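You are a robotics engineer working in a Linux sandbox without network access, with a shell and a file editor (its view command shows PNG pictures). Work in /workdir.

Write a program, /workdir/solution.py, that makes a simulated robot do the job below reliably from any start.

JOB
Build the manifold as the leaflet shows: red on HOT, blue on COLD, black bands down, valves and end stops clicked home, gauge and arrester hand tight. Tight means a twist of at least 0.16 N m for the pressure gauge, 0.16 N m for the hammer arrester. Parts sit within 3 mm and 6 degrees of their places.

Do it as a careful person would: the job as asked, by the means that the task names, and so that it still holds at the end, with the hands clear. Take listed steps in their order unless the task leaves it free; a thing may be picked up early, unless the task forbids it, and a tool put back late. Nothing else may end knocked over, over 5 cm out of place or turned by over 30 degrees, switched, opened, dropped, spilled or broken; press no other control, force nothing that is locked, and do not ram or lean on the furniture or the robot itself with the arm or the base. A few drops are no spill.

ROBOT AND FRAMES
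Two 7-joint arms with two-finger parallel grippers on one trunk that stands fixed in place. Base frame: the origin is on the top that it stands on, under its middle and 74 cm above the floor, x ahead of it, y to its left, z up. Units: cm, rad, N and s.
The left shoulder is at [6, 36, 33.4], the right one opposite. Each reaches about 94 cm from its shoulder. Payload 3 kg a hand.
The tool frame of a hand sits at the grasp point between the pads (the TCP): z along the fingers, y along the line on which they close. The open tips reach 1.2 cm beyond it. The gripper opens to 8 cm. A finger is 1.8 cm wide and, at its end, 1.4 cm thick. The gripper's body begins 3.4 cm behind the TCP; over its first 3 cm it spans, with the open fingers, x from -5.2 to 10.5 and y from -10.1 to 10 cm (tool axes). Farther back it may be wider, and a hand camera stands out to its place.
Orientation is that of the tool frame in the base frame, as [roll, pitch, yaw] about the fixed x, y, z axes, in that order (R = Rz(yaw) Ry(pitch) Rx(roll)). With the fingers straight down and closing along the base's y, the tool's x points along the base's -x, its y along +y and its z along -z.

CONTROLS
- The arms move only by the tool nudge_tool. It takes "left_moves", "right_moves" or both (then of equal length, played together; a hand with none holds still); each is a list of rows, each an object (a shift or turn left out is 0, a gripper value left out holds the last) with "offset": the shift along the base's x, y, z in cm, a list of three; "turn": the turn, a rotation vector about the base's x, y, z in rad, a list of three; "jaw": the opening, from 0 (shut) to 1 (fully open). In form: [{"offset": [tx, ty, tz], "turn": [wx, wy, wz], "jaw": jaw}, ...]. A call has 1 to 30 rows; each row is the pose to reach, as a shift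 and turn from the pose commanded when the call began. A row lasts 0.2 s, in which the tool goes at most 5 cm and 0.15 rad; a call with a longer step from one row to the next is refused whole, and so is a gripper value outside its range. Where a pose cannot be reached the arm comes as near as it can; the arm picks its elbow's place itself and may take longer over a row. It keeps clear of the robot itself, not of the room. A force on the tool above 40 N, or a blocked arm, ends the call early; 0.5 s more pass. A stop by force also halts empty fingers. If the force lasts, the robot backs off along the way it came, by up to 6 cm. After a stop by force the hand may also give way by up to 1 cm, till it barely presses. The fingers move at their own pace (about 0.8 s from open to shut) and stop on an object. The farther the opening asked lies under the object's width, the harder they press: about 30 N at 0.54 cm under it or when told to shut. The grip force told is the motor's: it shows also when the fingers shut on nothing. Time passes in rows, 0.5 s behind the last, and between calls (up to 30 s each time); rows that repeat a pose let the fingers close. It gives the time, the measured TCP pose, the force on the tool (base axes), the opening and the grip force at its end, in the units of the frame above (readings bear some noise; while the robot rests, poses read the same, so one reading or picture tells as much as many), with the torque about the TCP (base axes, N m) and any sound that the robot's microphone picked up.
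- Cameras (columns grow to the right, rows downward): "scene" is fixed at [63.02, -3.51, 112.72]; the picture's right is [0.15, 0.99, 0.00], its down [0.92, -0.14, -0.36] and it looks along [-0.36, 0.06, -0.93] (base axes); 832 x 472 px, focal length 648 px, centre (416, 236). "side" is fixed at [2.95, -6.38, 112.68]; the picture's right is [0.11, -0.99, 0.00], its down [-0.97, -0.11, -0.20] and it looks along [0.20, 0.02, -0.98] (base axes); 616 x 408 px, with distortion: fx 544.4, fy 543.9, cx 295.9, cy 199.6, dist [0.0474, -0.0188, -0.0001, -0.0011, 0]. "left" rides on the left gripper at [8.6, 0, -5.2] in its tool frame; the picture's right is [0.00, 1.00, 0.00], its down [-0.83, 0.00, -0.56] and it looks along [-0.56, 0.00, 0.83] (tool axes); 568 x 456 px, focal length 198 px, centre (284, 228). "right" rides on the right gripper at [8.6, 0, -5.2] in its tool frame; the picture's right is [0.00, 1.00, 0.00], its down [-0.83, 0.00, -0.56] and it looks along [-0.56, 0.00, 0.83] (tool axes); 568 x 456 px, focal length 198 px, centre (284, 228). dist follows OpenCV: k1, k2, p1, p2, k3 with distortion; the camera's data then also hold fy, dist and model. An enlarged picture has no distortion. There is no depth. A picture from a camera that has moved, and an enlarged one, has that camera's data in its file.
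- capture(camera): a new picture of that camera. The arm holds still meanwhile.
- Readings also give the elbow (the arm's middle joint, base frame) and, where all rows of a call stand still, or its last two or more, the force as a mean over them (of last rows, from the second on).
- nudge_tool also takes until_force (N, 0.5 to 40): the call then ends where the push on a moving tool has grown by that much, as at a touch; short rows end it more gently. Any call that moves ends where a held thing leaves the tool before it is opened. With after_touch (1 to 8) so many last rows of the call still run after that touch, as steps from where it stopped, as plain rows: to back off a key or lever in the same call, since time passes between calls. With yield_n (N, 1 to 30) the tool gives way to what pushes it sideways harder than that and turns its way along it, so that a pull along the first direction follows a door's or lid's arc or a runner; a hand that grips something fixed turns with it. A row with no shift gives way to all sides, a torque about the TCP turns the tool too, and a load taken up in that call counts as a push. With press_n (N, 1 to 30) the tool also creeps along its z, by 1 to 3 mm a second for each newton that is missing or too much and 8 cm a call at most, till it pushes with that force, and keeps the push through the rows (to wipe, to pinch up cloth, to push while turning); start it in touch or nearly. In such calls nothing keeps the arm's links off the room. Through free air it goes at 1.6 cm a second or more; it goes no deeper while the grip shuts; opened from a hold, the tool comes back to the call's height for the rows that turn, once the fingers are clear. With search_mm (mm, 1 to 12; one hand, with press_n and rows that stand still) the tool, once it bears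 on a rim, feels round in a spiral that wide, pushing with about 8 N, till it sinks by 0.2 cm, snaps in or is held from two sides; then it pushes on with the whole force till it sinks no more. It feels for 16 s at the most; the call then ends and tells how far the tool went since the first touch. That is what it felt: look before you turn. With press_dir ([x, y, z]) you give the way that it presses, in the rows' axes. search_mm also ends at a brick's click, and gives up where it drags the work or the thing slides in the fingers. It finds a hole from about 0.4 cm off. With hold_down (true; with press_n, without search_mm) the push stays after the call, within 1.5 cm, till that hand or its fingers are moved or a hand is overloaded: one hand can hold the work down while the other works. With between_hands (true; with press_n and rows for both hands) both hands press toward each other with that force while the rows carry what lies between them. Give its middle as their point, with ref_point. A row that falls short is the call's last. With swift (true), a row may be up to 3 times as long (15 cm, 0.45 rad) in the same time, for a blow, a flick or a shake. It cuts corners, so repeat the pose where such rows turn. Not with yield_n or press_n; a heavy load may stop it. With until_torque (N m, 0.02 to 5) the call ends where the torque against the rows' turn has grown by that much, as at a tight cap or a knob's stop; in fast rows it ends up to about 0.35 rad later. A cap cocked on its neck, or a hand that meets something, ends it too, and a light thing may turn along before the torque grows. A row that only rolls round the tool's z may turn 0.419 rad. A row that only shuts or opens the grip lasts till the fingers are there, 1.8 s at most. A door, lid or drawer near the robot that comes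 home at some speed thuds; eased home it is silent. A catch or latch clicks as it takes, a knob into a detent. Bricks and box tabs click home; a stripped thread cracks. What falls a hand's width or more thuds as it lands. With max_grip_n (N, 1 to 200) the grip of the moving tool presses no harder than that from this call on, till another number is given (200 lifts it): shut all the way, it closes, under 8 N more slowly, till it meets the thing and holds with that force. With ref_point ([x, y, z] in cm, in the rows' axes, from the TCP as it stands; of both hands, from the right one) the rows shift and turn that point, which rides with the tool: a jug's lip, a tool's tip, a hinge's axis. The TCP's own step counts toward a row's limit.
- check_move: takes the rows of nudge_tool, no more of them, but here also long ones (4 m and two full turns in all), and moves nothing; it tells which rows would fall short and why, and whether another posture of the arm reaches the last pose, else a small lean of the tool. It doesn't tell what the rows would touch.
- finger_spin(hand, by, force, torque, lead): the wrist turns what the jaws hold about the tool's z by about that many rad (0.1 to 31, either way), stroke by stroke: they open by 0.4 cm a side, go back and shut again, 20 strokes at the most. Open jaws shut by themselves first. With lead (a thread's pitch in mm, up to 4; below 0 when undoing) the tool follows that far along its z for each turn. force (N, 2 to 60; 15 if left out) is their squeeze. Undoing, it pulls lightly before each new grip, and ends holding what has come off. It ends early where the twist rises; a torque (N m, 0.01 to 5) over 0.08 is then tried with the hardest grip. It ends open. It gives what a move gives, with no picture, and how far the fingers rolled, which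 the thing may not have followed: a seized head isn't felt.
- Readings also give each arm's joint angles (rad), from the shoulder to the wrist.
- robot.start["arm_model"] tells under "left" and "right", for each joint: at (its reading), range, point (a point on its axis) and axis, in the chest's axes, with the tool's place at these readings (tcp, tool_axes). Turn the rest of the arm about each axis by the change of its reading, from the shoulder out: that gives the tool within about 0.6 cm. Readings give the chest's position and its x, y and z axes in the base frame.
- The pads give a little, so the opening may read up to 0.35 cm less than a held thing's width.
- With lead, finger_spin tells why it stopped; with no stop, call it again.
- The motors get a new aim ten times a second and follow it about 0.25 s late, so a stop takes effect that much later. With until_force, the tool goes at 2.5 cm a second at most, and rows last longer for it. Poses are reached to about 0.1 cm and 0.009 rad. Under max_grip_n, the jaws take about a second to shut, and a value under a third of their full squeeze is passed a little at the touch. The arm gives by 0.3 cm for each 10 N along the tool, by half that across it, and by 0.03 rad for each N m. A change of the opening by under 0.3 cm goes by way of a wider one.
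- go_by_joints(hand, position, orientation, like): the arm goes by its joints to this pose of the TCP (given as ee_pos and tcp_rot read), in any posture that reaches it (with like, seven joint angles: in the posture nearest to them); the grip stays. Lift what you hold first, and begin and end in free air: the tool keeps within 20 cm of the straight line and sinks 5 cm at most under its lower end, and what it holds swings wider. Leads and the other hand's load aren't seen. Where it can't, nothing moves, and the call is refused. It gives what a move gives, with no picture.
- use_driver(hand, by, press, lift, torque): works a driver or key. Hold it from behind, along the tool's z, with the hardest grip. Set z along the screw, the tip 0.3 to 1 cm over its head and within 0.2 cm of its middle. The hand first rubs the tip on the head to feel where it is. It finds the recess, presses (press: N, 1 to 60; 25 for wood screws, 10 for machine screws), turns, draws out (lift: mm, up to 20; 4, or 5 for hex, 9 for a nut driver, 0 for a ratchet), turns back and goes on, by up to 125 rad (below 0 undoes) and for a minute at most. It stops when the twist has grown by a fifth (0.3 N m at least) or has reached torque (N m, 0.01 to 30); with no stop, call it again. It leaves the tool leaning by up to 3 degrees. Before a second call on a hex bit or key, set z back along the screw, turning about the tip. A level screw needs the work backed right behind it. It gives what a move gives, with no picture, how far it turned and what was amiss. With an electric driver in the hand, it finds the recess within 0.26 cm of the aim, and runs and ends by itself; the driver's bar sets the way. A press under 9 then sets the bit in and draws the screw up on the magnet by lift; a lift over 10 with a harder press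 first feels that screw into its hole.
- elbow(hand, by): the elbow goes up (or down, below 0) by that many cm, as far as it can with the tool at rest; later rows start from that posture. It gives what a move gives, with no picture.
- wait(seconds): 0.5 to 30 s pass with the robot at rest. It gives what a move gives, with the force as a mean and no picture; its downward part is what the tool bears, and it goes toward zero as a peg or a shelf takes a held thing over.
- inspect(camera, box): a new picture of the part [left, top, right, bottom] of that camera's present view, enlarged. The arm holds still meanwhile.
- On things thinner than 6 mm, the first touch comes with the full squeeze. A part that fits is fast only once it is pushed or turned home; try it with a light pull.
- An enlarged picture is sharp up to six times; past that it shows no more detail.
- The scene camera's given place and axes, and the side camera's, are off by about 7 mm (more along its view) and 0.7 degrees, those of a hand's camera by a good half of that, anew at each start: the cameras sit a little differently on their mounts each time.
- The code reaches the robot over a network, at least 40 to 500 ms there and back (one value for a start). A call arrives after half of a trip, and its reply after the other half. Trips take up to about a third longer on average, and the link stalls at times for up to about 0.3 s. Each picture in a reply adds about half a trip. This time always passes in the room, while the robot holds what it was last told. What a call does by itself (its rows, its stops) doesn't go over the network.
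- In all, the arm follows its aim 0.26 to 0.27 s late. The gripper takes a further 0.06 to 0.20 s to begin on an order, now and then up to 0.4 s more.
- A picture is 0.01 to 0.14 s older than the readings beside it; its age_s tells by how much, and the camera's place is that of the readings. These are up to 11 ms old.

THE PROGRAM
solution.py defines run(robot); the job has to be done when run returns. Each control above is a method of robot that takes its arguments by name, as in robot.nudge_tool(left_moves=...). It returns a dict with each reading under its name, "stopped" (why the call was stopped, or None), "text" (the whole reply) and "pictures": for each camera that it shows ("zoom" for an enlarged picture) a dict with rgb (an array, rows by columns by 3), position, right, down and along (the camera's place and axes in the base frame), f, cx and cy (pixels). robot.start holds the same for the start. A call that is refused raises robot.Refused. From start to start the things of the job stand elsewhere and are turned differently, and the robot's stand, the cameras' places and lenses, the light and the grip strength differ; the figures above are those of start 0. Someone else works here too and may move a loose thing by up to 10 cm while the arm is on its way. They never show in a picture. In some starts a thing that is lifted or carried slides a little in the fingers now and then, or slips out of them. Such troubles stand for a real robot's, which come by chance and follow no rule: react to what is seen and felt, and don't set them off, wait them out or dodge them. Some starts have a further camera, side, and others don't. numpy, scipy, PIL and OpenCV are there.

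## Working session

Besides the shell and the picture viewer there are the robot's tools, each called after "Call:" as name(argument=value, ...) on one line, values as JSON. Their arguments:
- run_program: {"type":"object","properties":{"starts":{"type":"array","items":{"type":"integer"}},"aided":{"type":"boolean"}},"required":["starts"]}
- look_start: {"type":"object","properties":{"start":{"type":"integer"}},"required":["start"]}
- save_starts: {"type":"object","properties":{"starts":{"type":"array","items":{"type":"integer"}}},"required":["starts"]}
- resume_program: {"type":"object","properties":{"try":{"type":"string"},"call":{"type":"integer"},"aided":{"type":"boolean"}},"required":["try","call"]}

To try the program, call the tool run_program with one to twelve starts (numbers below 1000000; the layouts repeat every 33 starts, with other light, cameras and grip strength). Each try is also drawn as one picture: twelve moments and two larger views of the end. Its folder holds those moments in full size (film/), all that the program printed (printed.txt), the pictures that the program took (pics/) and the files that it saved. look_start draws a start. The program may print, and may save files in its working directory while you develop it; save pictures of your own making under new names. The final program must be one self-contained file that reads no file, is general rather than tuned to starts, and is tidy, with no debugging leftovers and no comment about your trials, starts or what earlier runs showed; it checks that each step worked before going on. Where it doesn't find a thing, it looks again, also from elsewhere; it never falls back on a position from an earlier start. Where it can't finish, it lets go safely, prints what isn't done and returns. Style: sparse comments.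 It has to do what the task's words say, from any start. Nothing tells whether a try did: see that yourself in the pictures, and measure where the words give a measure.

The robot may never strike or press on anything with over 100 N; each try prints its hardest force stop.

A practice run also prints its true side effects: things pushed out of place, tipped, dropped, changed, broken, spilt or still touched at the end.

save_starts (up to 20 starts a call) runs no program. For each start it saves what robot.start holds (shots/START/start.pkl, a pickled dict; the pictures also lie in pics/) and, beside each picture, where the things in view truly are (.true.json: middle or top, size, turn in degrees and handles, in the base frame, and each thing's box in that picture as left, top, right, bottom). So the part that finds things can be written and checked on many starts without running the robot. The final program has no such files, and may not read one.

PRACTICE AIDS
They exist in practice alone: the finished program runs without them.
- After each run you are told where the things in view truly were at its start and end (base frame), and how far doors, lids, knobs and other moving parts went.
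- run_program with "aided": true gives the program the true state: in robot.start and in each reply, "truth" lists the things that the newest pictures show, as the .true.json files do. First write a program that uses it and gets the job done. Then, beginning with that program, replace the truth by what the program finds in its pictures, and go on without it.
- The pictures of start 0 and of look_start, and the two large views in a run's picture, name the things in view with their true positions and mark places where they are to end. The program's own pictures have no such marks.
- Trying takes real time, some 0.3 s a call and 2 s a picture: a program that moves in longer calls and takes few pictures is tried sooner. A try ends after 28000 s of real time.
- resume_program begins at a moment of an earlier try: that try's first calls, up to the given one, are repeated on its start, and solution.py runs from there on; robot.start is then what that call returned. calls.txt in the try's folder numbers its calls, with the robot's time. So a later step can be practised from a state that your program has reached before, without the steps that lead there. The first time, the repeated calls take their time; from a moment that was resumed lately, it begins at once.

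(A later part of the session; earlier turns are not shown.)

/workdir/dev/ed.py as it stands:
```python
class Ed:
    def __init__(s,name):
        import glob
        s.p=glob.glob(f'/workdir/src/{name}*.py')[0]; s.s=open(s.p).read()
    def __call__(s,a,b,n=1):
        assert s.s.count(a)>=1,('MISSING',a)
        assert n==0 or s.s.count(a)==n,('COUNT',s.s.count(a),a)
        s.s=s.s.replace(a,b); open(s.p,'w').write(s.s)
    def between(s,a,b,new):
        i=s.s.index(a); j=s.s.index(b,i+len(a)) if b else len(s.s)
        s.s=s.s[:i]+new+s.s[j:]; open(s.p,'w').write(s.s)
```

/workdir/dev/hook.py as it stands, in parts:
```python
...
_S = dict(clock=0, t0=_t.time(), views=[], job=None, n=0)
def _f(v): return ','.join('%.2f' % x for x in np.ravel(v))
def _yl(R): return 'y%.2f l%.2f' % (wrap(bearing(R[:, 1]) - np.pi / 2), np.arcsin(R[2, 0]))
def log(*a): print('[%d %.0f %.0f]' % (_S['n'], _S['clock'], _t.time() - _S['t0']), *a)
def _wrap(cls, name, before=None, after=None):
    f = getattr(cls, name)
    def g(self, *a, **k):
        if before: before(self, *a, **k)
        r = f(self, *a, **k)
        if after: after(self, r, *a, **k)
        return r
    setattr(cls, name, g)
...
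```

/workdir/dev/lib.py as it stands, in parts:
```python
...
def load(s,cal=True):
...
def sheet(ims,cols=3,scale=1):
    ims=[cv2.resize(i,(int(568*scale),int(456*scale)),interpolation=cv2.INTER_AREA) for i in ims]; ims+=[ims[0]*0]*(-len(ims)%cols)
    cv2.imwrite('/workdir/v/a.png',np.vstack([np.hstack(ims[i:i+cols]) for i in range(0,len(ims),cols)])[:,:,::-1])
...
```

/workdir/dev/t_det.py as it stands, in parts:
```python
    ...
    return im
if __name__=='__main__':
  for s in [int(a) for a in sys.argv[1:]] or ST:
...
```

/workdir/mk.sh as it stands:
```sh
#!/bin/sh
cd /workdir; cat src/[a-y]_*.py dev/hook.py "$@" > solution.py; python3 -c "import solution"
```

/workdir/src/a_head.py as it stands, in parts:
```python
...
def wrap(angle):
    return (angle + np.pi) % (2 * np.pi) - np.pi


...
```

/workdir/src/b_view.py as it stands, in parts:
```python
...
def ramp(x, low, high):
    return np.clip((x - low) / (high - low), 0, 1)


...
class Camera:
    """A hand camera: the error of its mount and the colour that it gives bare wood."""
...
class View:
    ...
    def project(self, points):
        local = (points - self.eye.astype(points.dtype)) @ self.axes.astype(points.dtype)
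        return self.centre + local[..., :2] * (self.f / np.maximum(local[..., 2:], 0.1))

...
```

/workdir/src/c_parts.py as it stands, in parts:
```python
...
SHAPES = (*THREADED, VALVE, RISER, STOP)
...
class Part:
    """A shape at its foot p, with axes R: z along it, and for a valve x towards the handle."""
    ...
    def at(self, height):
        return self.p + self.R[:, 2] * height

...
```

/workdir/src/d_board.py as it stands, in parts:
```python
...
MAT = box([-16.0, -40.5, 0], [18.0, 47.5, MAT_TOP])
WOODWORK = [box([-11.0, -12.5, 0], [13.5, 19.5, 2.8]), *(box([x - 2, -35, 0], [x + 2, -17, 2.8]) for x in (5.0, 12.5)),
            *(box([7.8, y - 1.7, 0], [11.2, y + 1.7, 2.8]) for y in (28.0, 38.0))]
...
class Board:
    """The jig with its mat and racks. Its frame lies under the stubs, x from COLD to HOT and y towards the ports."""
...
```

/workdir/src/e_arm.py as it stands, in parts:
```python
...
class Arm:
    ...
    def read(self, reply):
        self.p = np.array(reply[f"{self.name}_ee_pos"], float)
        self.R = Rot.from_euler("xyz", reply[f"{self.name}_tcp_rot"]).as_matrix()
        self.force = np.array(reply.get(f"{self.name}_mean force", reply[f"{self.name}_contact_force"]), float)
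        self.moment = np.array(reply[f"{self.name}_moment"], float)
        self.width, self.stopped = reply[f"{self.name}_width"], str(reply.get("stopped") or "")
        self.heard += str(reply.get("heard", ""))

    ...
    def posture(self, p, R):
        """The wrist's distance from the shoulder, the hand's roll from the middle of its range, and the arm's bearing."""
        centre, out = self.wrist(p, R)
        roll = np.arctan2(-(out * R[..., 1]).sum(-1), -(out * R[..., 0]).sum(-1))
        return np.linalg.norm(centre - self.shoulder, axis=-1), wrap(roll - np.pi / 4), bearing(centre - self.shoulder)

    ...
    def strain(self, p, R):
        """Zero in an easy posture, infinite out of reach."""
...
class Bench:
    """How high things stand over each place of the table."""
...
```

Call:
run_program(starts=[9], aided=true)

```text
start 9: the program ran to its end; ended at 330 s after 205 calls; force stops 0; side effects: none; picture: runs/024_start9/film.png
truly, at the start (base frame, cm): red riser pipe middle [45.0, -34.5, 4.8], turned -90.0 degrees; blue riser pipe middle [45.0, -27.5, 4.8], turned -90.0 degrees; blue riser pipe middle [45.0, -20.5, 4.8], turned -90.0 degrees; red riser pipe middle [37.5, -34.5, 4.8], turned -90.0 degrees; blue riser pipe middle [37.5, -27.5, 4.8], turned -90.0 degrees; red riser pipe middle [37.5, -20.5, 4.8], turned -90.0 degrees; red stop valve middle [23.5, 39.0, 3.9], turned -90.0 degrees; blue stop valve middle [23.5, 32.0, 3.9], turned -90.0 degrees; blue stop valve middle [23.5, 25.0, 3.9], turned -90.0 degrees; red stop valve middle [31.0, 39.0, 3.9], turned -90.0 degrees; blue stop valve middle [29.6, 32.0, 3.9], turned 167.0 degrees; red stop valve middle [31.0, 25.0, 3.9], turned -90.0 degrees; push-fit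 end stop middle [22.5, -20.5, 2.2], turned -90.0 degrees; push-fit end stop middle [22.5, -27.5, 2.2], turned -90.0 degrees; push-fit end stop middle [26.8, -41.3, 2.2], turned -130.0 degrees; push-fit end stop middle [29.0, -20.5, 2.2], turned -90.0 degrees
truly, at the end (base frame, cm): red riser pipe middle [45.0, -34.5, 4.8], turned -90.0 degrees; blue riser pipe middle [45.0, -27.5, 4.8], turned -90.0 degrees; blue riser pipe middle [45.0, -20.5, 4.8], turned -90.0 degrees; red riser pipe middle [37.5, -34.5, 4.8], turned -90.0 degrees; blue riser pipe middle [37.5, -27.5, 4.8], turned -90.0 degrees; red riser pipe middle [37.5, -20.5, 4.8], turned -90.0 degrees; red stop valve middle [23.5, 39.0, 3.9], turned -90.0 degrees; blue stop valve middle [23.5, 32.0, 3.9], turned -90.0 degrees; blue stop valve middle [23.5, 25.0, 3.9], turned -90.0 degrees; red stop valve middle [31.0, 39.0, 3.9], turned -90.0 degrees; blue stop valve middle [29.6, 32.0, 3.9], turned 167.0 degrees; red stop valve middle [31.0, 25.0, 3.9], turned -90.0 degrees; push-fit end stop middle [22.5, -20.5, 2.2], turned -90.0 degrees; push-fit end stop middle [22.5, -27.5, 2.2], turned -90.0 degrees; push-fit end stop middle [26.8, -41.3, 2.2], turned -130.0 degrees; push-fit end stop middle [29.0, -20.5, 2.2], turned -90.0 degrees
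[43 75 51] board 32.50,-1.50,0.00 0.0007 0.07,-0.11,0.07,-0.12,0.69,-0.17 0.32,-0.10,-0.46,0.39,-0.05,-0.34
[54 91 62]   cannot follow right 42.52,-27.49,24.00 y2.79 l0.00
[79 128 86]   cannot follow right 49.51,-4.48,28.00 y-0.35 l0.00
[91 144 96]   cannot follow left 45.48,30.51,24.00 y2.44 l0.00
[100 154 103]   cannot follow left 22.48,47.50,28.00 y1.40 l0.45
[106 162 118] search 32.50,-1.50,0.00 60 views 0 23 [1, 1, 6, 6, 6] missing []
[108 178 127] GRASP left gau(47.16,27.80,0.90 m0.73) y-0.09 l0.00 cost 1.1 open 6.2
[111 184 131]   heard thud
gauge on COLD: the gauge is not where it was
[126 201 144] search 47.13,27.81,2.00 14 views 24 3 [1, 1, 6, 6, 6] gau(47.53,31.04,2.35 ax 0.99,-0.12,0.02 m0.66) arr(39.38,33.44,0.90 m0.70) missing []
[143 227 161]    left hand out of reach, approached as far as the arm can row 10 (row 10: joint 3, 7 at its end (1 is at the shoulder); short by 0.2 cm and 0.07 rad)
[144 228 162]    left hand out of reach, approached as far as the arm can row 1 (row 1: joint 3, 7 at its end (1 is at the shoulder); short by 0.3 cm and 0.105 rad)
gauge on COLD: the left arm fell short
[194 302 213]   cannot follow right 24.52,-47.50,28.00 y-1.40 l0.45
[203 315 229] search 32.50,-1.50,0.00 60 views 30 12 [1, 1, 6, 6, 6] gau(47.63,31.07,2.38 ax 0.99,-0.13,0.05 m0.60) missing []
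Stopped: no gauge is in sight and in reach
Not done: gauge on COLD, arrester on HOT, valve 1 on HOT, valve 2 on HOT, valve 3 on HOT, valve 1 on COLD, valve 2 on COLD, valve 3 on COLD, riser 1 on HOT, riser 2 on HOT, riser 3 on HOT, riser 1 on COLD, riser 2 on COLD, riser 3 on COLD, end stop 1 on HOT, end stop 2 on HOT, end stop 3 on HOT, end stop 1 on COLD, end stop 2 on COLD, end stop 3 on COLD
[205 330 236] end
```

```bash
cd /workdir; cat > dev/rv.py <<'E'
exec(open('/workdir/dev/lib.py').read())
def mkpart(t): return Part([x for x in SHAPES if x.name==t[0]][0],t[1].copy(),t[2].copy(),t[3],t[4])
def loadrun(r):
    d=pickle.load(open(glob.glob(f'/workdir/runs/{r}*/views.pkl')[0],'rb'))
    cams={}
    for h,(e,w) in d['cams'].items(): cams[h]=Camera(); cams[h].error,cams[h].wood=e,w
    def view(k):
        q=d['views'][k]; rgb=cv2.imdecode(q['jpg'],1)
        v=View(cams[q['hand']],q['p'],q['R'],q['width'],dict(q,rgb=rgb)); v.rgb=rgb; v.q=q; return v
    b=Board(*d['board']); return d,view,b,Bench([b.at(h) for h in(MAT,*WOODWORK)])
def outline(v,part,im,c=(0,255,0)):
    pts=part.shape.outline((v.eye-part.p)@part.R)[0]
    for u in v.project(part.p+pts@part.R.T): cv2.circle(im,(int(u[0]*4-2),int(u[1]*4-2)),3,c,-1,cv2.LINE_AA,2)
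    return im
if __name__=='__main__' and sys.argv[0].endswith('rv.py'):
    d,view,b,ground=loadrun(sys.argv[1]); ims=[]
    for k in sys.argv[4:]:
        v=view(int(k)); im=v.rgb.copy()
        for n in v.q['notes']: outline(v,mkpart(n[1]),im)
        cv2.putText(im,k,(5,25),0,.8,(255,255,0),2); ims.append(im)
    sheet(ims,int(sys.argv[2]),float(sys.argv[3]))
E
timeout 100 python3 dev/rv.py 024 4 0.6 20 23 24 25; sed -n 104,114p runs/024_start9/calls.txt; python3 - <<'E'
import pickle,numpy as np
d=pickle.load(open('/workdir/runs/024_start9/views.pkl','rb'))
for k,q in enumerate(d['views'][:27]): print(k,q['hand'][0],q['n'],q['p'].round(0),round(float(np.arctan2(q['R'][1,1],q['R'][0,1])-np.pi/2),2),round(float(np.arcsin(q['R'][2,0])),2),round(q['f']))
E
```

```text
104 159.5 s nudge_tool
105 161.5 s nudge_tool
106 161.8 s inspect
107 177.8 s nudge_tool
108 178.1 s check_move
109 180.7 s nudge_tool
110 183.1 s nudge_tool
111 184.5 s nudge_tool
112 184.8 s inspect
113 186.6 s nudge_tool
114 188.4 s nudge_tool
0 l 7 [36.  0. 32.] -0.3 0.0 198
1 l 10 [30.  4. 22.] 0.62 0.0 198
2 l 13 [37.  1. 21.] -4.37 -0.0 198
3 l 17 [33. -3. 16.] -0.48 0.01 198
4 l 20 [35. -6. 20.] -0.98 0.51 198
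5 l 23 [36. -7. 22.] -2.28 0.0 198
6 r 30 [27. -6. 22.] -3.78 0.01 198
7 r 33 [27.  2. 21.] -2.49 -0.0 198
8 r 37 [32. -1. 16.] 1.41 -0.0 198
9 r 40 [36.  2. 20.] 0.9 0.5 198
10 r 43 [36.  3. 22.] -0.4 -0.0 198
11 r 48 [ 28. -23.  24.] 1.05 0.45 302
12 r 53 [ 33. -47.  28.] -1.05 0.45 331
13 r 58 [ 43. -27.  24.] -1.05 0.0 281
14 r 63 [ 47. -32.  28.] -4.19 0.0 348
15 r 67 [ 19. -12.  24.] 0.7 0.46 300
16 r 73 [ -5. -19.  28.] -3.49 0.45 334
17 r 78 [50. -4. 24.] -3.15 0.01 281
18 r 83 [50. -0. 28.] -2.79 0.0 324
19 l 90 [45. 31. 24.] -0.0 0.0 274
20 l 95 [46. 35. 28.] -1.39 -0.0 332
21 l 99 [22. 19. 28.] -1.75 0.44 331
22 l 106 [18. 15. 28.] -2.09 0.45 324
23 l 112 [47. 28. 13.] -0.09 -0.0 805
24 l 118 [63. 28. 28.] -0.0 0.45 427
25 l 122 [47. 24. 24.] 1.04 -0.0 385
26 l 126 [55. 44. 28.] 1.04 0.45 423
```

View /workdir/v/a.png

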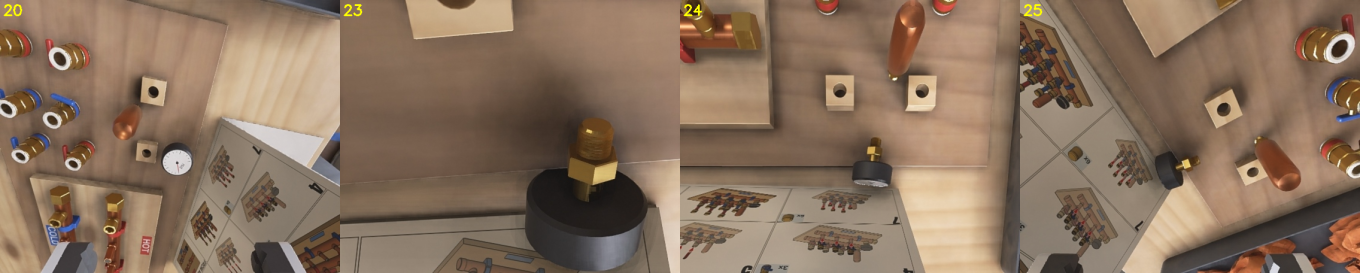

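```bash
cd /workdir; cat > /tmp/e4.py <<'E'
exec(open('/workdir/dev/ed.py').read())
e=Ed('f_')
e("cost = 2 * arm.strain(p, R) + 8 *","cost = 4 * arm.strain(p, R) + 9 * ramp(-p[:, 0], -20, -10) + 8 *")
e=Ed('e_')
e("        self.heard += ","        self.joints = np.array(reply[f\"{self.name}_joint angles\"])\n        self.heard += ")
e=Ed('../dev/hook')
e("_wrap(Arm, 'read', after=_read)","""_wrap(Arm, 'read', after=_read)
_wrap(Arm, 'follow', after=lambda s, r, legs, opening=None: (abs(s.joints[2]) > .8 or abs(s.joints[4]) > 1.5 or abs(wrap(s.posture(s.p, s.R)[1] + np.pi / 4 + s.joints[6]) ) > 9) and log('  joints', s.name, _f(s.joints), _f(s.p), _yl(s.R), 'roll %.2f' % s.posture(s.p, s.R)[1]))""")
e("log('  ', k, str(reply[k])[:160])","log('  ', k[:20], str(reply[k])[:160], _f(self.joints), _f(self.p), _yl(self.R), 'roll %.2f' % self.posture(self.p, self.R)[1])")
e("log('  cannot follow', s.name, _f(poses[-1][0]), _yl(poses[-1][1]))","log('  cannot follow', s.name, _f(poses[-1][0]), _yl(poses[-1][1]), 'roll %.2f' % s.posture(*poses[-1])[1], _S['why'], _f(s.joints))")
e("            return getattr(s.r, k)(**kw)\n","""            o = getattr(s.r, k)(**kw)
            if k == 'check_move': _S['why'] = [str(v)[:110] for k, v in o.items() if 'short' in k]
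            return o
""")
E
python3 /tmp/e4.py; ./mk.sh
```

```text
(no output)
```

Call:
run_program(starts=[15], aided=true)

```text
start 15: the program ran to its end; ended at 2408 s after 1312 calls; force stops 0; side effects: none; picture: runs/025_start15/film.png
truly, at the start (base frame, cm): red riser pipe middle [45.0, -34.5, 4.8], turned -90.0 degrees; blue riser pipe middle [45.0, -27.5, 4.8], turned -90.0 degrees; blue riser pipe middle [45.0, -20.5, 4.8], turned -90.0 degrees; red riser pipe middle [37.5, -34.5, 4.8], turned -90.0 degrees; blue riser pipe middle [37.5, -27.5, 4.8], turned -90.0 degrees; red riser pipe middle [37.5, -20.5, 4.8], turned -90.0 degrees; red stop valve middle [23.5, 39.0, 3.9], turned -90.0 degrees; blue stop valve middle [23.5, 32.0, 3.9], turned -90.0 degrees; blue stop valve middle [23.5, 25.0, 3.9], turned -90.0 degrees; red stop valve middle [33.1, 38.9, 3.9], turned -170.0 degrees; blue stop valve middle [31.0, 32.0, 3.9], turned -90.0 degrees; red stop valve middle [31.0, 25.0, 3.9], turned -90.0 degrees; push-fit end stop middle [21.9, -17.4, 2.2], turned -77.0 degrees; push-fit end stop middle [23.8, -28.4, 2.2], turned -75.0 degrees; push-fit end stop middle [24.5, -41.4, 2.2], turned 167.0 degrees; push-fit end stop middle [45.1, -16.9, 2.2], turned 95.0 degrees
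truly, at the end (base frame, cm): red riser pipe middle [37.3, -8.3, 15.8], turned -48.0 degrees; blue riser pipe middle [45.0, -27.5, 4.8], turned -90.0 degrees; blue riser pipe middle [45.0, -20.5, 4.8], turned -90.0 degrees; red riser pipe middle [37.2, -1.3, 15.8], turned -45.0 degrees; blue riser pipe middle [37.5, -27.5, 4.8], turned -90.0 degrees; red riser pipe middle [37.3, 5.6, 15.8], turned -65.0 degrees; red stop valve middle [36.7, -8.3, 10.7], turned -92.0 degrees; blue stop valve middle [27.1, -8.3, 10.7], turned -92.0 degrees; blue stop valve middle [27.1, -1.3, 10.7], turned -90.0 degrees; red stop valve middle [36.7, -1.3, 10.7], turned -89.0 degrees; blue stop valve middle [27.1, 5.7, 10.7], turned -88.0 degrees; red stop valve middle [36.7, 5.7, 10.7], turned -92.0 degrees; push-fit end stop middle [21.9, -17.4, 2.2], turned -77.0 degrees; push-fit end stop middle [23.8, -28.4, 2.2], turned -75.0 degrees; push-fit end stop middle [24.5, -41.4, 2.2], turned 167.0 degrees; push-fit end stop middle [45.1, -16.9, 2.2], turned 95.0 degrees
63] inspect v150 riser 2 on HOT False d -0.07,0.11,-0.15 r -0.18,-0.02,-0.01 m0.94
[1207 2269 2365] GRASP right rris(37.23,-1.39,11.70 m0.94) y1.66 l-0.01 cost 0.0 open 2.5
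riser 2 on HOT: the riser is not where it was
[1227 2297 2380] inspect v154 riser 2 on HOT False d -0.09,0.15,-0.13 r 0.27,0.59,0.00 m0.95
[1228 2297 2381] GRASP right rris(37.17,-1.32,11.72 m0.95) y1.66 l-0.02 cost 0.0 open 2.5
[1237 2313 2390]   held rris(0.15,0.00,6.69 ax -0.02,-0.00,-1.00 m0.86) w 1.19
[1240 2318 2398]   unload from -1.29,-1.15,9.00 foot 37.27,-1.25,11.68
[1247 2327 2410] GRASP right rris(37.30,-8.25,11.53 m0.91) y1.48 l-0.00 cost 0.0 open 2.5
riser 3 on HOT: the riser is not where it was
[1263 2343 2421] inspect v160 riser 3 on HOT False d -0.06,0.17,-0.02 r -1.09,0.79,-0.01 m0.69
[1264 2343 2422] GRASP right rris(37.18,-8.39,11.83 m0.69) y1.48 l0.01 cost 0.0 open 2.5
riser 3 on HOT: the riser is not where it was
[1281 2365 2434] inspect v164 riser 3 on HOT False d -0.04,0.25,-0.16 r -0.85,0.56,-0.01 m0.96
[1282 2365 2435] GRASP right rris(37.22,-8.29,11.69 m0.96) y1.48 l0.01 cost 0.0 open 2.5
[1290 2378 2443]   held rris(-0.04,0.00,6.67 ax -0.01,-0.00,-1.00 m0.83) w 1.21
[1293 2382 2450]   unload from -1.61,-1.11,10.04 foot 37.30,-8.27,11.64
[1304 2396 2465]   cannot follow right 33.30,-1.49,28.00 y-0.35 l0.00 roll -2.04 ['row 3, 4, 5 (row 3: joint 2, 7 at its end (1 is at the shoulder); short by 0.2 cm and 0.454 rad; another postu'] 1.09,-0.10,-0.32,2.33,-0.03,0.92,-2.69
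[1308 2399 2467]   cannot follow right 33.30,-1.49,28.00 y-0.35 l0.00 roll -2.04 ['row 3, 4, 5 (row 3: joint 2, 7 at its end (1 is at the shoulder); short by 0.3 cm and 0.454 rad; another postu'] 1.09,-0.10,-0.32,2.32,-0.05,0.92,-2.68
[1309 2399 2467]   cannot follow right 53.30,-9.49,28.00 y-0.35 l0.45 roll -1.58 ['row 3, 4, 5 (row 3: joint 2, 7 at its end (1 is at the shoulder); short by 1.8 cm and 0.977 rad; another postu'] 1.09,-0.10,-0.32,2.32,-0.05,0.92,-2.68
[1309 2399 2468] inspect v168 riser 1 on HOT False d -0.02,0.14,-0.22 r 0.18,0.21,-0.00 m1.00
[1309 2399 2468] inspect v168 riser 2 on HOT False d -0.03,0.18,-0.14 r -0.64,0.53,-0.00 m0.90
[1309 2399 2468] inspect v168 riser 3 on HOT False d -0.07,0.20,-0.22 r -0.46,1.15,-0.01 m1.00
Stopped: a part does not stay in its place
Not done: riser 3 on HOT, riser 1 on COLD, riser 2 on COLD, riser 3 on COLD, end stop 1 on HOT, end stop 2 on HOT, end stop 3 on HOT, end stop 1 on COLD, end stop 2 on COLD, end stop 3 on COLD
[1312 2408 2472] end
```

```bash
cd /workdir; sed 's/ (1 is at the shoulder)//' runs/025_start15/printed.txt | cut -c1-215 | head -135
```

```text
[12 25 15]   joints left -0.71,-0.85,1.49,2.40,0.99,1.11,2.06 37.41,1.50,21.08 y1.92 l-0.00 roll 1.97
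[16 32 19]   joints left -0.82,-0.37,1.81,2.45,0.59,0.69,0.05 33.57,-2.75,16.06 y-0.48 l-0.00 roll -0.31
[19 36 22]   joints left -1.29,-0.60,2.14,1.87,0.41,1.47,-0.34 35.32,-6.54,19.97 y-0.98 l0.50 roll -0.80
[22 41 25]   joints left -1.18,-0.15,2.14,2.28,0.18,0.79,-1.44 35.93,-7.11,22.03 y-2.28 l0.00 roll -2.10
[26 48 29]   joints left -2.40,0.75,2.33,2.22,-0.52,1.50,0.13 45.00,49.99,44.38 y-0.00 l-0.00 roll -1.13
[43 74 49] board 32.50,-1.49,0.00 -0.0001 0.24,-0.17,-0.26,0.18,0.04,-0.36 0.58,0.19,-0.27,0.45,0.46,0.30
[54 91 60]   cannot follow right 42.49,-27.49,24.00 y2.79 l0.00 roll 1.78 ['row 3, 4, 5 (row 3: joint 2, 7 at its end; short by 1.8 cm and 0.611 rad; another postu'] 0.14,-0.64,-0.66,2.68,-0.10,1.35,0.73
[73 112 74]   cannot follow right 49.50,-4.49,24.00 y-2.79 l0.00 roll 2.08 ['row 3, 4, 5 (row 3: joint 2, 7 at its end; short by 1.7 cm and 0.489 rad; another postu'] 0.72,-0.74,-0.13,2.84,0.17,1.41,0.58
[86 130 83]   joints left -2.16,0.46,2.28,2.65,-0.46,0.87,0.48 45.58,30.58,24.00 y-0.01 l0.00 roll -0.65
[88 130 84]   cannot follow left 45.50,30.51,24.00 y2.44 l0.00 roll 1.80 ['row 3, 4, 5 (row 3: joint 3, 7 at its end; short by 0.1 cm and 0.593 rad; another postu'] -2.16,0.46,2.28,2.65,-0.46,0.87,0.48
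[92 136 87]   joints left -2.44,0.45,2.07,2.44,0.01,1.14,1.11 45.43,46.57,28.02 y1.39 l0.45 roll 0.21
[96 140 90]   joints left -2.85,1.57,2.10,2.86,-0.61,1.76,1.51 22.51,47.54,27.99 y1.39 l0.45 roll -0.19
[101 149 94]   joints left -0.91,1.17,2.16,2.69,-0.83,1.89,0.11 22.52,15.54,27.98 y-1.75 l0.45 roll -1.49
[102 149 107] search 32.50,-1.49,0.00 60 views 0 23 [1, 1, 6, 6, 6] missing []
[104 175 128] GRASP left gau(41.10,23.25,0.90 m0.68) y0.44 l0.00 cost 1.1 open 6.2
[107 181 131]   joints left -1.43,1.06,1.58,2.70,-1.33,1.12,1.65 41.05,23.26,13.37 y0.43 l-0.00 roll -0.01
[113 191 137]   held gau(-0.05,0.00,4.48 ax 0.00,0.00,-1.00 m0.67) w 4.98
[118 198 146]   joints left -1.32,0.69,1.88,2.91,-1.02,0.79,1.48 27.67,12.99,14.74 y-0.03 l-0.00 roll 0.00
[119 198 147]   hold v25 True d -0.01,0.01,-0.02 -0.09,0.40,0.00 m0.78 y-0.03 l-0.00
[126 209 156]   SEARCH 27.67,12.92,12.47 -0.20,-0.60,-1.60
[127 213 164]   stopped: stopped in row 11 (left hand): it sank and bears again, or is held from two sides; the commanded pose is now the measured one
[127 213 164]   start_in gauge on COLD True 0.02,-0.08,0.60 F 0.05,0.55,7.16
[128 215 168]   stopped: the arm has no room for the strokes
[150 246 218]   tight False 27.64,12.93,12.15 0.04,0.02,0.03,0.04,0.04,0.04,0.02,0.00,0.02,0.03,0.10,0.00
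[152 312 278]   stopped: the wrist has no room to roll
[174 343 334]   tight False 27.67,12.92,12.03 0.02,0.03,-0.03,0.03,0.01,0.03,0.01,0.02,0.01,0.05,-0.01,0.00
[175 346 338]   stopped: the arm has no room for the strokes
[197 377 394]   tight False 27.67,12.91,12.01 0.02,-0.01,0.00,-0.01,-0.05,0.01,0.02,0.04,-0.01,0.01,0.02,0.00
[199 443 460]   stopped: the wrist has no room to roll
[221 476 519]   tight False 27.67,12.96,11.87 0.01,0.03,0.04,0.06,0.02,0.03,0.01,0.02,-0.02,0.00,0.01,-0.03
[222 479 525]   stopped: the arm has no room for the strokes
[244 511 584]   tight False 27.64,13.01,11.87 0.05,0.04,0.04,0.04,0.03,0.05,0.03,0.02,0.07,0.02,0.02,-0.03
[246 577 652]   stopped: the wrist has no room to roll
[268 608 697]   tight False 27.60,13.00,11.79 0.01,0.01,0.00,0.02,0.02,0.01,0.01,0.01,0.05,0.01,0.02,0.01
[273 614 700]   joints left -1.48,0.91,2.23,2.85,-0.78,1.10,1.40 27.77,13.03,24.00 y-0.00 l-0.00 roll 0.03
[277 618 702]   joints left -1.42,0.85,2.41,2.80,-0.59,1.12,1.81 23.79,8.99,27.89 y0.35 l0.00 roll 0.55
[281 622 705]   joints left -1.37,0.88,1.88,2.42,-0.44,1.34,1.26 39.64,16.90,27.99 y0.35 l0.44 roll -0.02
[282 622 706] inspect v28 gauge on COLD False d 0.05,0.05,0.35 r 0.82,-2.61,-0.00 m0.89
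[283 622 707] GRASP left gau(27.87,13.07,7.45 ax -0.05,-0.01,1.00 m0.89) y0.00 l0.00 cost 1.9 open 6.2
[285 626 708]   joints left -1.46,0.81,2.12,2.90,-0.86,0.95,1.43 27.65,12.98,19.94 y0.00 l-0.00 roll 0.03
[291 635 714]   held gau(-0.09,0.00,4.56 ax 0.02,-0.00,-1.00 m0.76) w 4.97
[295 819 917]   stopped: the twist at the wrist rose to the torque asked for
[300 826 928]   tight True 27.61,13.05,11.75 0.02,0.03,0.02,-0.02,0.00,-0.01,0.01,0.00,0.26,0.22,0.32,0.00
[304 833 934] GRASP left arr(46.22,35.34,0.90 m0.65) y0.44 l0.00 cost 0.1 open 4.0
[306 837 936]   joints left -1.76,0.79,1.69,2.63,-1.03,0.97,1.19 46.22,35.22,17.26 y0.44 l-0.00 roll -0.32
[312 846 943]   held arr(-0.14,-0.00,8.30 ax 0.02,-0.00,-1.00 m0.64) w 2.77
[317 853 948]   joints left -1.27,0.69,1.81,2.68,-0.89,0.90,1.40 37.33,12.99,18.43 y0.14 l0.01 roll -0.02
[318 853 949]   hold v33 True d -0.15,0.00,-0.03 -0.01,-0.72,-0.00 m0.87 y0.14 l0.01
[325 865 958]   start_in arrester on HOT True 0.02,0.01,0.59 F 0.67,3.94,-1.07
[329 990 1089]   stopped: the twist at the wrist rose to the torque asked for
[333 996 1096]   tight True 37.27,13.02,15.47 0.00,0.03,-0.01,0.00,-0.01,0.01,0.00,0.00,0.04,0.25,0.26,0.00
[338 1002 1100]   joints left -1.16,0.31,1.55,2.16,0.01,1.30,0.78 48.46,17.02,27.98 y0.35 l0.45 roll -0.08
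[342 1006 1103]   joints left -1.67,0.54,2.29,2.69,-0.52,0.90,1.04 36.45,12.99,24.07 y0.00 l0.00 roll -0.13
[346 1010 1106]   joints left -1.71,0.99,2.41,2.86,-0.63,1.21,0.53 28.55,16.91,27.92 y-0.70 l0.00 roll -0.79
[347 1010 1107] inspect v36 gauge on COLD True d -0.05,0.03,0.04 r -1.13,0.76,0.00 m0.89
[347 1010 1107] inspect v36 arrester on HOT False d 0.02,0.09,-0.30 r 0.48,-1.02,0.00 m0.79
[348 1010 1107] GRASP left arr(37.41,13.11,6.80 m0.79) y0.17 l0.00 cost 0.0 open 4.0
[350 1015 1109]   joints left -1.70,0.48,2.29,2.69,-0.48,0.84,1.16 37.29,13.08,23.15 y0.17 l-0.00 roll 0.02
[351 1015 1110]   confirm v37 0.24,-0.00,0.00 m0.72
[356 1024 1115]   held arr(0.01,0.00,8.30 ax 0.03,-0.00,-1.00 m0.91) w 2.78
[357 1026 1117]   unload from -6.92,4.72,0.61 foot 37.23,13.01,6.80
[366 1038 1130]   joints left -0.85,0.37,1.23,2.00,-0.04,1.34,0.78 53.23,17.08,28.04 y0.35 l0.44 roll -0.11
[370 1043 1132]   joints left -0.55,-0.88,1.15,2.51,0.84,1.23,1.46 37.33,8.97,27.98 y1.40 l0.00 roll 1.32
[374 1048 1135]   joints left -0.94,0.34,1.25,2.02,-0.04,1.37,0.71 53.25,21.04,28.01 y0.35 l0.45 roll -0.17
[375 1048 1137] inspect v41 arrester on HOT False d 0.02,0.02,-0.06 r -0.25,-0.09,0.00 m0.88
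[376 1048 1137] GRASP left arr(37.33,12.98,7.04 m0.88) y0.17 l0.00 cost 0.0 open 4.0
[378 1052 1139]   joints left -0.43,-0.68,1.09,2.66,0.74,0.98,0.26 37.23,13.00,23.35 y0.17 l-0.00 roll 0.02
[379 1052 1140]   confirm v42 -0.22,-0.01,-0.00 m0.88
[384 1061 1146]   held arr(-0.09,0.00,8.26 ax 0.00,0.00,-1.00 m0.87) w 2.77
[386 1089 1179]   stopped: the twist at the wrist rose to the torque asked for
[390 1096 1186]   tight True 37.29,13.15,15.44 0.01,-0.03,-0.02,0.00,-0.03,-0.02,-0.01,0.00,0.01,0.27,0.27,-0.04
[396 1105 1191]   joints left -0.26,-1.09,1.03,2.68,0.90,1.36,0.85 28.49,8.97,28.13 y0.70 l-0.00 roll 0.79
[406 1119 1199]   joints left -0.42,-0.98,1.19,2.65,0.97,1.22,1.11 32.54,8.96,23.93 y1.05 l0.00 roll 1.06
[407 1119 1200] inspect v46 gauge on COLD True d -0.00,0.10,0.11 r 0.83,-0.69,0.00 m0.83
[407 1119 1200] inspect v46 arrester on HOT True d -0.02,-0.01,-0.06 r -0.14,-0.70,-0.00 m0.80
[409 1122 1202] GRASP left rval(31.50,24.99,0.90 m0.80) y-1.13 l0.30 cost 1.6 open 3.7
[412 1128 1205]   joints left -0.45,-0.45,1.12,2.87,0.35,0.78,-0.83 32.53,22.90,13.94 y-1.13 l0.30 roll -1.37
[418 1138 1212]   held rval(-1.67,0.00,5.37 ax 0.30,-0.00,-0.95 m0.87) w 2.35
[423 1146 1220]   joints left -1.01,-0.32,1.81,2.38,0.24,1.00,-0.52 37.42,5.47,17.53 y-1.13 l0.31 roll -1.11
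[424 1146 1221]   hold v49 True d -0.04,0.00,-0.03 -0.04,-1.28,-0.01 m0.87 y-1.13 l0.31
[426 1150 1226]   start_in valve 1 on HOT True 0.10,-0.06,1.63 F -1.21,0.12,0.35
[437 1166 1253]   unload from -3.85,1.16,35.24 foot 37.42,5.34,8.20
[447 1180 1274]   NOT FAST
[451 1188 1278]   joints left -0.82,-0.99,1.39,2.37,1.04,1.27,2.07 41.32,5.52,24.14 y2.09 l0.00 roll 2.02
[455 1192 1280]   joints left -0.79,-0.85,1.38,2.25,0.88,1.26,1.54 41.32,1.53,27.93 y1.40 l-0.01 roll 1.39
[459 1197 1283]   joints left -1.76,-0.66,2.06,1.59,0.69,1.70,0.20 53.25,1.51,28.08 y0.01 l0.45 roll -0.18
[460 1197 1284] inspect v52 valve 1 on HOT False d 0.01,0.12,0.56 r 2.45,1.74,2.29 m0.92
[461 1197 1285] GRASP left rval(37.22,5.75,8.25 ax 0.03,-0.04,1.00 m0.92) y-0.57 l0.05 cost 0.1 open 3.7
[463 1202 1287]   joints left -0.48,-0.36,1.26,2.50,0.44,0.87,-0.12 37.61,5.17,21.85 y-0.56 l0.05 roll -0.57
[469 1211 1293]   held rval(0.02,0.00,5.64 ax 0.01,-0.00,-1.00 m0.78) w 2.36
[476 1220 1310]   heard snap
[476 1220 1310]   unload from -1.75,1.66,14.60 foot 37.44,5.56,7.45
[481 1226 1318] GRASP left rval(33.21,38.41,0.90 m0.81) y0.00 l0.30 cost 1.6 open 3.7
[489 1241 1327]   held rval(-1.69,0.00,5.21 ax 0.31,0.00,-0.95 m0.86) w 2.33
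[495 1250 1336]   joints left -0.81,-0.72,1.62,2.44,1.34,0.98,1.32 37.53,-1.46,17.37 y1.42 l0.31 roll 1.37
[496 1250 1337]   hold v57 True d 0.05,-0.01,0.10 -0.00,-1.26,-0.00 m0.99 y1.42 l0.31
[503 1261 1354]   SEARCH 37.28,-1.19,15.27 0.00,0.60,-0.60
[504 1265 1362]   stopped: stopped in row 11 (left hand): it sank and bears again, or is held from two sides; the commanded pose is now the measured one
[504 1265 1362]   start_in valve 2 on HOT True -0.11,0.10,0.76 F -0.76,0.67,4.65
[510 1273 1377]   heard snap
[510 1273 1377]   unload from -0.59,-1.51,13.77 foot 37.18,-1.36,7.76
[518 1283 1392] GRASP left rval(24.00,39.01,0.90 m0.74) y-0.61 l0.75 cost 4.2 open 3.7
[521 1291 1395]   joints left -0.93,-0.18,1.18,2.82,-0.13,1.09,-0.31 28.37,35.88,12.21 y-0.61 l0.75 roll -1.27
[527 1300 1402]   held rval(-3.83,0.00,4.16 ax 0.68,-0.00,-0.73 m0.85) w 2.33
[532 1309 1411]   joints left -1.58,-0.87,2.22,1.52,0.65,1.87,-0.13 37.38,-8.37,17.59 y-0.62 l0.75 roll -0.43
[533 1309 1412]   hold v60 True d -0.01,-0.00,-0.02 -0.02,-0.20,-0.02 m0.80 y-0.62 l0.75
[536 1314 1419]   SEARCH 37.30,-8.44,15.48 -0.90,-0.10,-1.50
[537 1318 1425]   stopped: stopped in row 11 (left hand): it sank and bears again, or is held from two sides; the commanded pose is now the measured one
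[537 1318 1425]   start_in valve 3 on HOT True -0.08,0.18,0.76 F 0.04,0.93,5.02
[543 1326 1438]   heard snap
[543 1326 1438]   unload from 0.03,0.20,14.05 foot 37.22,-8.32,7.80
[557 1347 1461]   joints left -0.57,-0.95,1.39,2.38,1.01,1.25,1.62 33.24,-1.52,24.03 y1.39 l-0.00 roll 1.55
[561 1351 1464]   joints left -0.87,-0.96,1.50,2.22,1.03,1.27,1.87 41.30,-1.44,24.01 y1.75 l0.00 roll 1.78
[565 1355 1466]   joints left -0.52,-0.89,1.30,2.35,0.90,1.27,1.32 33.32,-1.49,27.94 y1.05 l0.00 roll 1.20
[566 1355 1468] inspect v63 valve 1 on HOT False d -0.03,0.21,-0.15 r 0.90,-0.20,-0.18 m0.80
[566 1355 1468] inspect v63 valve 2 on HOT False d -0.07,0.25,-0.05 r 0.14,0.79,2.29 m0.80
[566 1355 1468] inspect v63 valve 3 on HOT True d -0.08,0.12,-0.01 r 1.47,1.22,-0.76 m0.78
[567 1355 1468] GRASP left rval(37.28,5.77,7.53 m0.80) y0.78 l-0.01 cost 0.2 open 3.7
[569 1360 1470]   joints left -0.64,-0.79,1.41,2.50,0.92,1.05,0.90 37.23,5.48,21.11 y0.79 l-0.02 roll 0.78
[575 1369 1477]   held rval(-0.10,-0.00,5.58 ax 0.01,0.00,-1.00 m0.86) w 2.32
[583 1380 1496]   unload from -1.36,0.74,36.87 foot 37.29,5.73,7.45
[592 1392 1515] GRASP left rval(37.18,-1.23,7.63 m0.80) y-0.48 l0.01 cost 0.3 open 3.7
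[594 1397 1516]   joints left -0.73,-0.47,1.58,2.37,0.64,0.90,-0.07 37.42,-1.34,21.27 y-0.48 l0.02 roll -0.40
[600 1406 1522]   held rval(-0.02,-0.00,5.57 ax 0.01,0.00,-1.00 m0.78) w 2.41
[608 1418 1542]   unload from -3.44,4.02,34.53 foot 37.41,-1.42,7.51
[618 1431 1557]   joints left -0.23,-0.81,1.11,2.53,0.76,1.18,0.37 29.38,2.48,28.02 y-0.00 l-0.00 roll 0.18
[622 1435 1559]   joints left -1.62,-0.54,1.93,1.85,0.89,1.47,0.73 53.23,2.49,28.06 y0.71 l0.45 roll 0.43
[626 1439 1562]   joints left -0.21,-0.79,1.09,2.54,0.75,1.17,0.38 29.33,2.51,28.01 y-0.00 l0.00 roll 0.18
[627 1439 1563] inspect v70 valve 1 on HOT True d -0.01,0.17,-0.07 r -0.01,-0.34,0.00 m0.77
[627 1439 1563] inspect v70 valve 2 on HOT False d -0.04,0.18,-0.13 r -0.10,-0.36,3.44 m0.78
[627 1439 1563] inspect v70 valve 3 on HOT True d -0.06,0.10,-0.03 r 0.15,-0.24,0.57 m0.82
[628 1439 1564] GRASP left rval(37.28,-1.32,7.55 m0.78) y-0.03 l-0.01 cost 0.3 open 3.7
[630 1444 1566]   joints left -0.70,-0.55,1.56,2.38,0.72,0.90,0.33 37.28,-1.22,21.15 y-0.03 l-0.01 roll 0.06
[636 1453 1572]   held rval(-0.01,-0.00,5.58 ax 0.01,0.00,-1.00 m0.74) w 2.4
[644 1464 1591]   unload from -4.36,3.88,37.58 foot 37.28,-1.34,7.47
```

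```bash
cd /workdir; grep -E "^  T|^back|^twist|^press|^1[0-2] " runs/016_start2/printed.txt | cut -c1-130 | head -30; grep -E "^  T|^0 " runs/014_start2/printed.txt | cut -c1-130 | head -14;  python3 -c "
import pickle;d=pickle.load(open('shots/0/start.pkl','rb'));print(d['arm_model']['left']['range'],d['arm_model']['right']['range'])"; grep -v "joints" runs/025_start15/printed.txt | awk 'NR>=100' | grep -E "start_in|unload|SEARCH|hold v" | cut -c1-120 | head -40
```

```text
10 37.5 [32.8, -1.56, 13.65] [3.137, 0.0, -3.138] F [-0.8, 2.81, 15.97] M [0.11, 0.05, 0.02] w 2.39 31.9 {}
11 38.8 [32.78, -1.51, 13.33] [3.14, 0.004, -3.14] F [0.56, 0.6, 12.6] M [0.01, -0.06, -0.01] w 2.39 31.4 {}
12 40.0 [32.77, -1.48, 13.13] [-3.142, 0.004, -3.138] F [1.5, -0.6, 12.76] M [-0.01, -0.05, -0.01] w 2.39 32.2 {'heard': 'snap'}
  T blue stop valve [28.5, 32.0, 3.9] -90.0 0 [0.9, 6.9]
  T blue stop valve [28.5, 25.0, 3.9] -90.0 0 [0.9, 6.9]
  T blue stop valve [32.2, -1.5, 10.7] -90.0 0 [7.7, 13.7]
back 50.0 [32.63, -1.33, 13.26] [3.138, -0.003, -3.14] F [-2.14, -0.52, -9.35] M [-0.04, 0.0, -0.01] w 2.39 31.8 {}
twist 51.2 [32.71, -1.29, 13.22] [3.138, -0.007, -3.041] F [-3.04, 0.13, -7.3] M [0.0, 0.03, -0.12] w 2.39 32.2 {}
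  T blue stop valve [28.5, 32.0, 3.9] -90.0 0 [0.9, 6.9]
  T blue stop valve [28.5, 25.0, 3.9] -90.0 0 [0.9, 6.9]
  T blue stop valve [32.1, -1.4, 10.8] -85.0 2 [7.7, 13.9]
  T blue stop valve [28.5, 32.0, 3.9] -90.0 0 [0.9, 6.9]
  T blue stop valve [28.5, 25.0, 3.9] -90.0 0 [0.9, 6.9]
  T blue stop valve [32.1, -1.4, 10.8] -85.0 2 [7.7, 13.9]
press 82.1 [42.34, -1.4, 13.74] [-3.14, 0.004, 3.14] F [-1.26, 0.38, 11.37] M [0.04, -0.02, 0.03] w 2.33 32.3 {}
  T red stop valve [27.2, 40.2, 3.9] -124.0 0 [0.9, 6.9]
  T red stop valve [35.7, 40.7, 3.9] -156.0 0 [0.9, 6.9]
  T red stop valve [41.7, -1.3, 11.3] -103.0 2 [8.2, 14.4]
0 18.7 [42.28, -1.52, 15.39] [3.142, 0.0, -3.141] F [0.29, 0.43, -1.24] M [0.03, -0.01, 0.01] w 2.36 32.1 {}
  T blue stop valve [28.5, 32.0, 3.9] -90.0 0 [0.9, 6.9]
  T blue stop valve [28.5, 25.0, 3.9] -90.0 0 [0.9, 6.9]
  T blue stop valve [41.8, -1.6, 10.6] -90.0 0 [7.6, 13.7]
  T blue stop valve [28.5, 32.0, 3.9] -90.0 0 [0.9, 6.9]
  T blue stop valve [28.5, 25.0, 3.9] -90.0 0 [0.9, 6.9]
  T blue stop valve [41.8, -1.5, 10.6] -84.0 1 [7.6, 13.7]
  T blue stop valve [28.5, 32.0, 3.9] -90.0 0 [0.9, 6.9]
  T blue stop valve [28.5, 25.0, 3.9] -90.0 0 [0.9, 6.9]
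  T blue stop valve [41.7, -1.5, 10.7] -90.0 0 [7.7, 13.7]
0 83.4 [42.27, -1.46, 20.66] [-3.138, 0.005, -3.138] F [0.03, -0.06, 0.28] M [-0.03, 0.03, 0.04] w 1.2 32.0 {}
  T blue riser pipe [50.0, -27.5, 4.8] -90.0 0 [0.9, 8.7]
  T blue riser pipe [50.0, -20.5, 4.8] -90.0 0 [0.9, 8.7]
  T blue riser pipe [42.4, -1.4, 15.8] -90.0 0 [11.9, 19.7]
[[-2.86234, 2.86234], [-1.72788, 1.72788], [-2.86234, 2.86234], [0.10472, 3.03687], [-2.86234, 2.86234], [-0.57596, 3.12414], [-3.64774, 2.07694]] [[-2.86234, 2.86234], [-1.72788, 1.72788], [-2.86234, 2.86234], [0.10472, 3.03687], [-2.86234, 2.86234], [-0.57596, 3.12414], [-3.64774, 2.07694]]
[695 1538 1680]   unload from -1.67,-1.14,14.27 foot 27.70,5.74,7.69
[720 1573 1721]   hold v81 True d 0.00,-0.01,-0.01 -0.01,-0.46,-0.01 m0.95 y-0.78 l0.61
[727 1584 1737]   SEARCH 27.76,-1.44,15.43 -0.20,0.70,-0.30
[728 1589 1744]   start_in valve 2 on COLD True 0.11,0.04,0.82 F 0.13,0.20,4.95
[735 1598 1761]   unload from 0.96,0.71,17.21 foot 27.77,-1.43,7.72
[759 1634 1799]   hold v84 True d -0.03,-0.00,0.00 -0.01,-0.58,-0.01 m0.91 y-0.42 l0.60
[766 1645 1814]   SEARCH 27.73,-8.53,15.51 -0.50,1.20,-0.80
[767 1649 1820]   start_in valve 3 on COLD True 0.00,0.12,0.83 F 0.17,0.83,3.94
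[774 1658 1834]   unload from -1.31,0.91,15.33 foot 27.75,-8.33,7.73
[809 1707 1885]   unload from -2.33,1.86,36.06 foot 27.81,5.68,7.56
[846 1757 1934]   unload from -2.98,4.18,32.50 foot 27.80,5.70,7.51
[908 1841 2000]   hold v104 True d -0.04,-0.00,-0.01 -0.01,-0.90,-0.00 m0.97 y1.71 l0.01
[915 1852 2008]   SEARCH 37.25,5.88,20.08 -0.10,0.80,-0.10
[916 1871 2039]   start_in riser 1 on HOT True -0.05,0.44,-0.27 F -0.30,-0.40,7.31
[917 1872 2041]   unload from -4.51,-0.90,11.42 foot 37.39,5.96,11.58
[938 1903 2068]   hold v107 True d -0.07,0.01,0.10 -0.02,-1.50,-0.00 m0.87 y1.62 l0.16
[945 1915 2078]   start_in riser 2 on HOT True -0.12,0.17,0.94 F 1.42,-0.18,0.10
[952 1925 2092]   unload from -1.50,-2.44,12.04 foot 37.31,-1.27,11.84
[974 1956 2122]   hold v110 True d -0.13,-0.00,0.05 0.00,-1.71,0.00 m0.95 y1.54 l0.01
[981 1967 2129]   SEARCH 37.50,-8.11,20.25 -0.10,0.80,0.60
[982 1986 2159]   start_in riser 3 on HOT True 0.21,0.35,-0.30 F -1.88,-0.14,7.25
[983 1987 2161]   unload from -4.88,-0.74,12.22 foot 37.53,-8.13,11.53
[1011 2024 2192]   unload from -0.89,-1.30,9.06 foot 37.25,5.77,11.64
[1046 2069 2229]   unload from -1.16,-0.89,9.36 foot 37.30,-8.24,11.72
[1077 2107 2262]   unload from -1.15,-0.76,9.83 foot 37.28,5.80,11.57
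[1240 2318 2398]   unload from -1.29,-1.15,9.00 foot 37.27,-1.25,11.68
[1293 2382 2450]   unload from -1.61,-1.11,10.04 foot 37.30,-8.27,11.64
```

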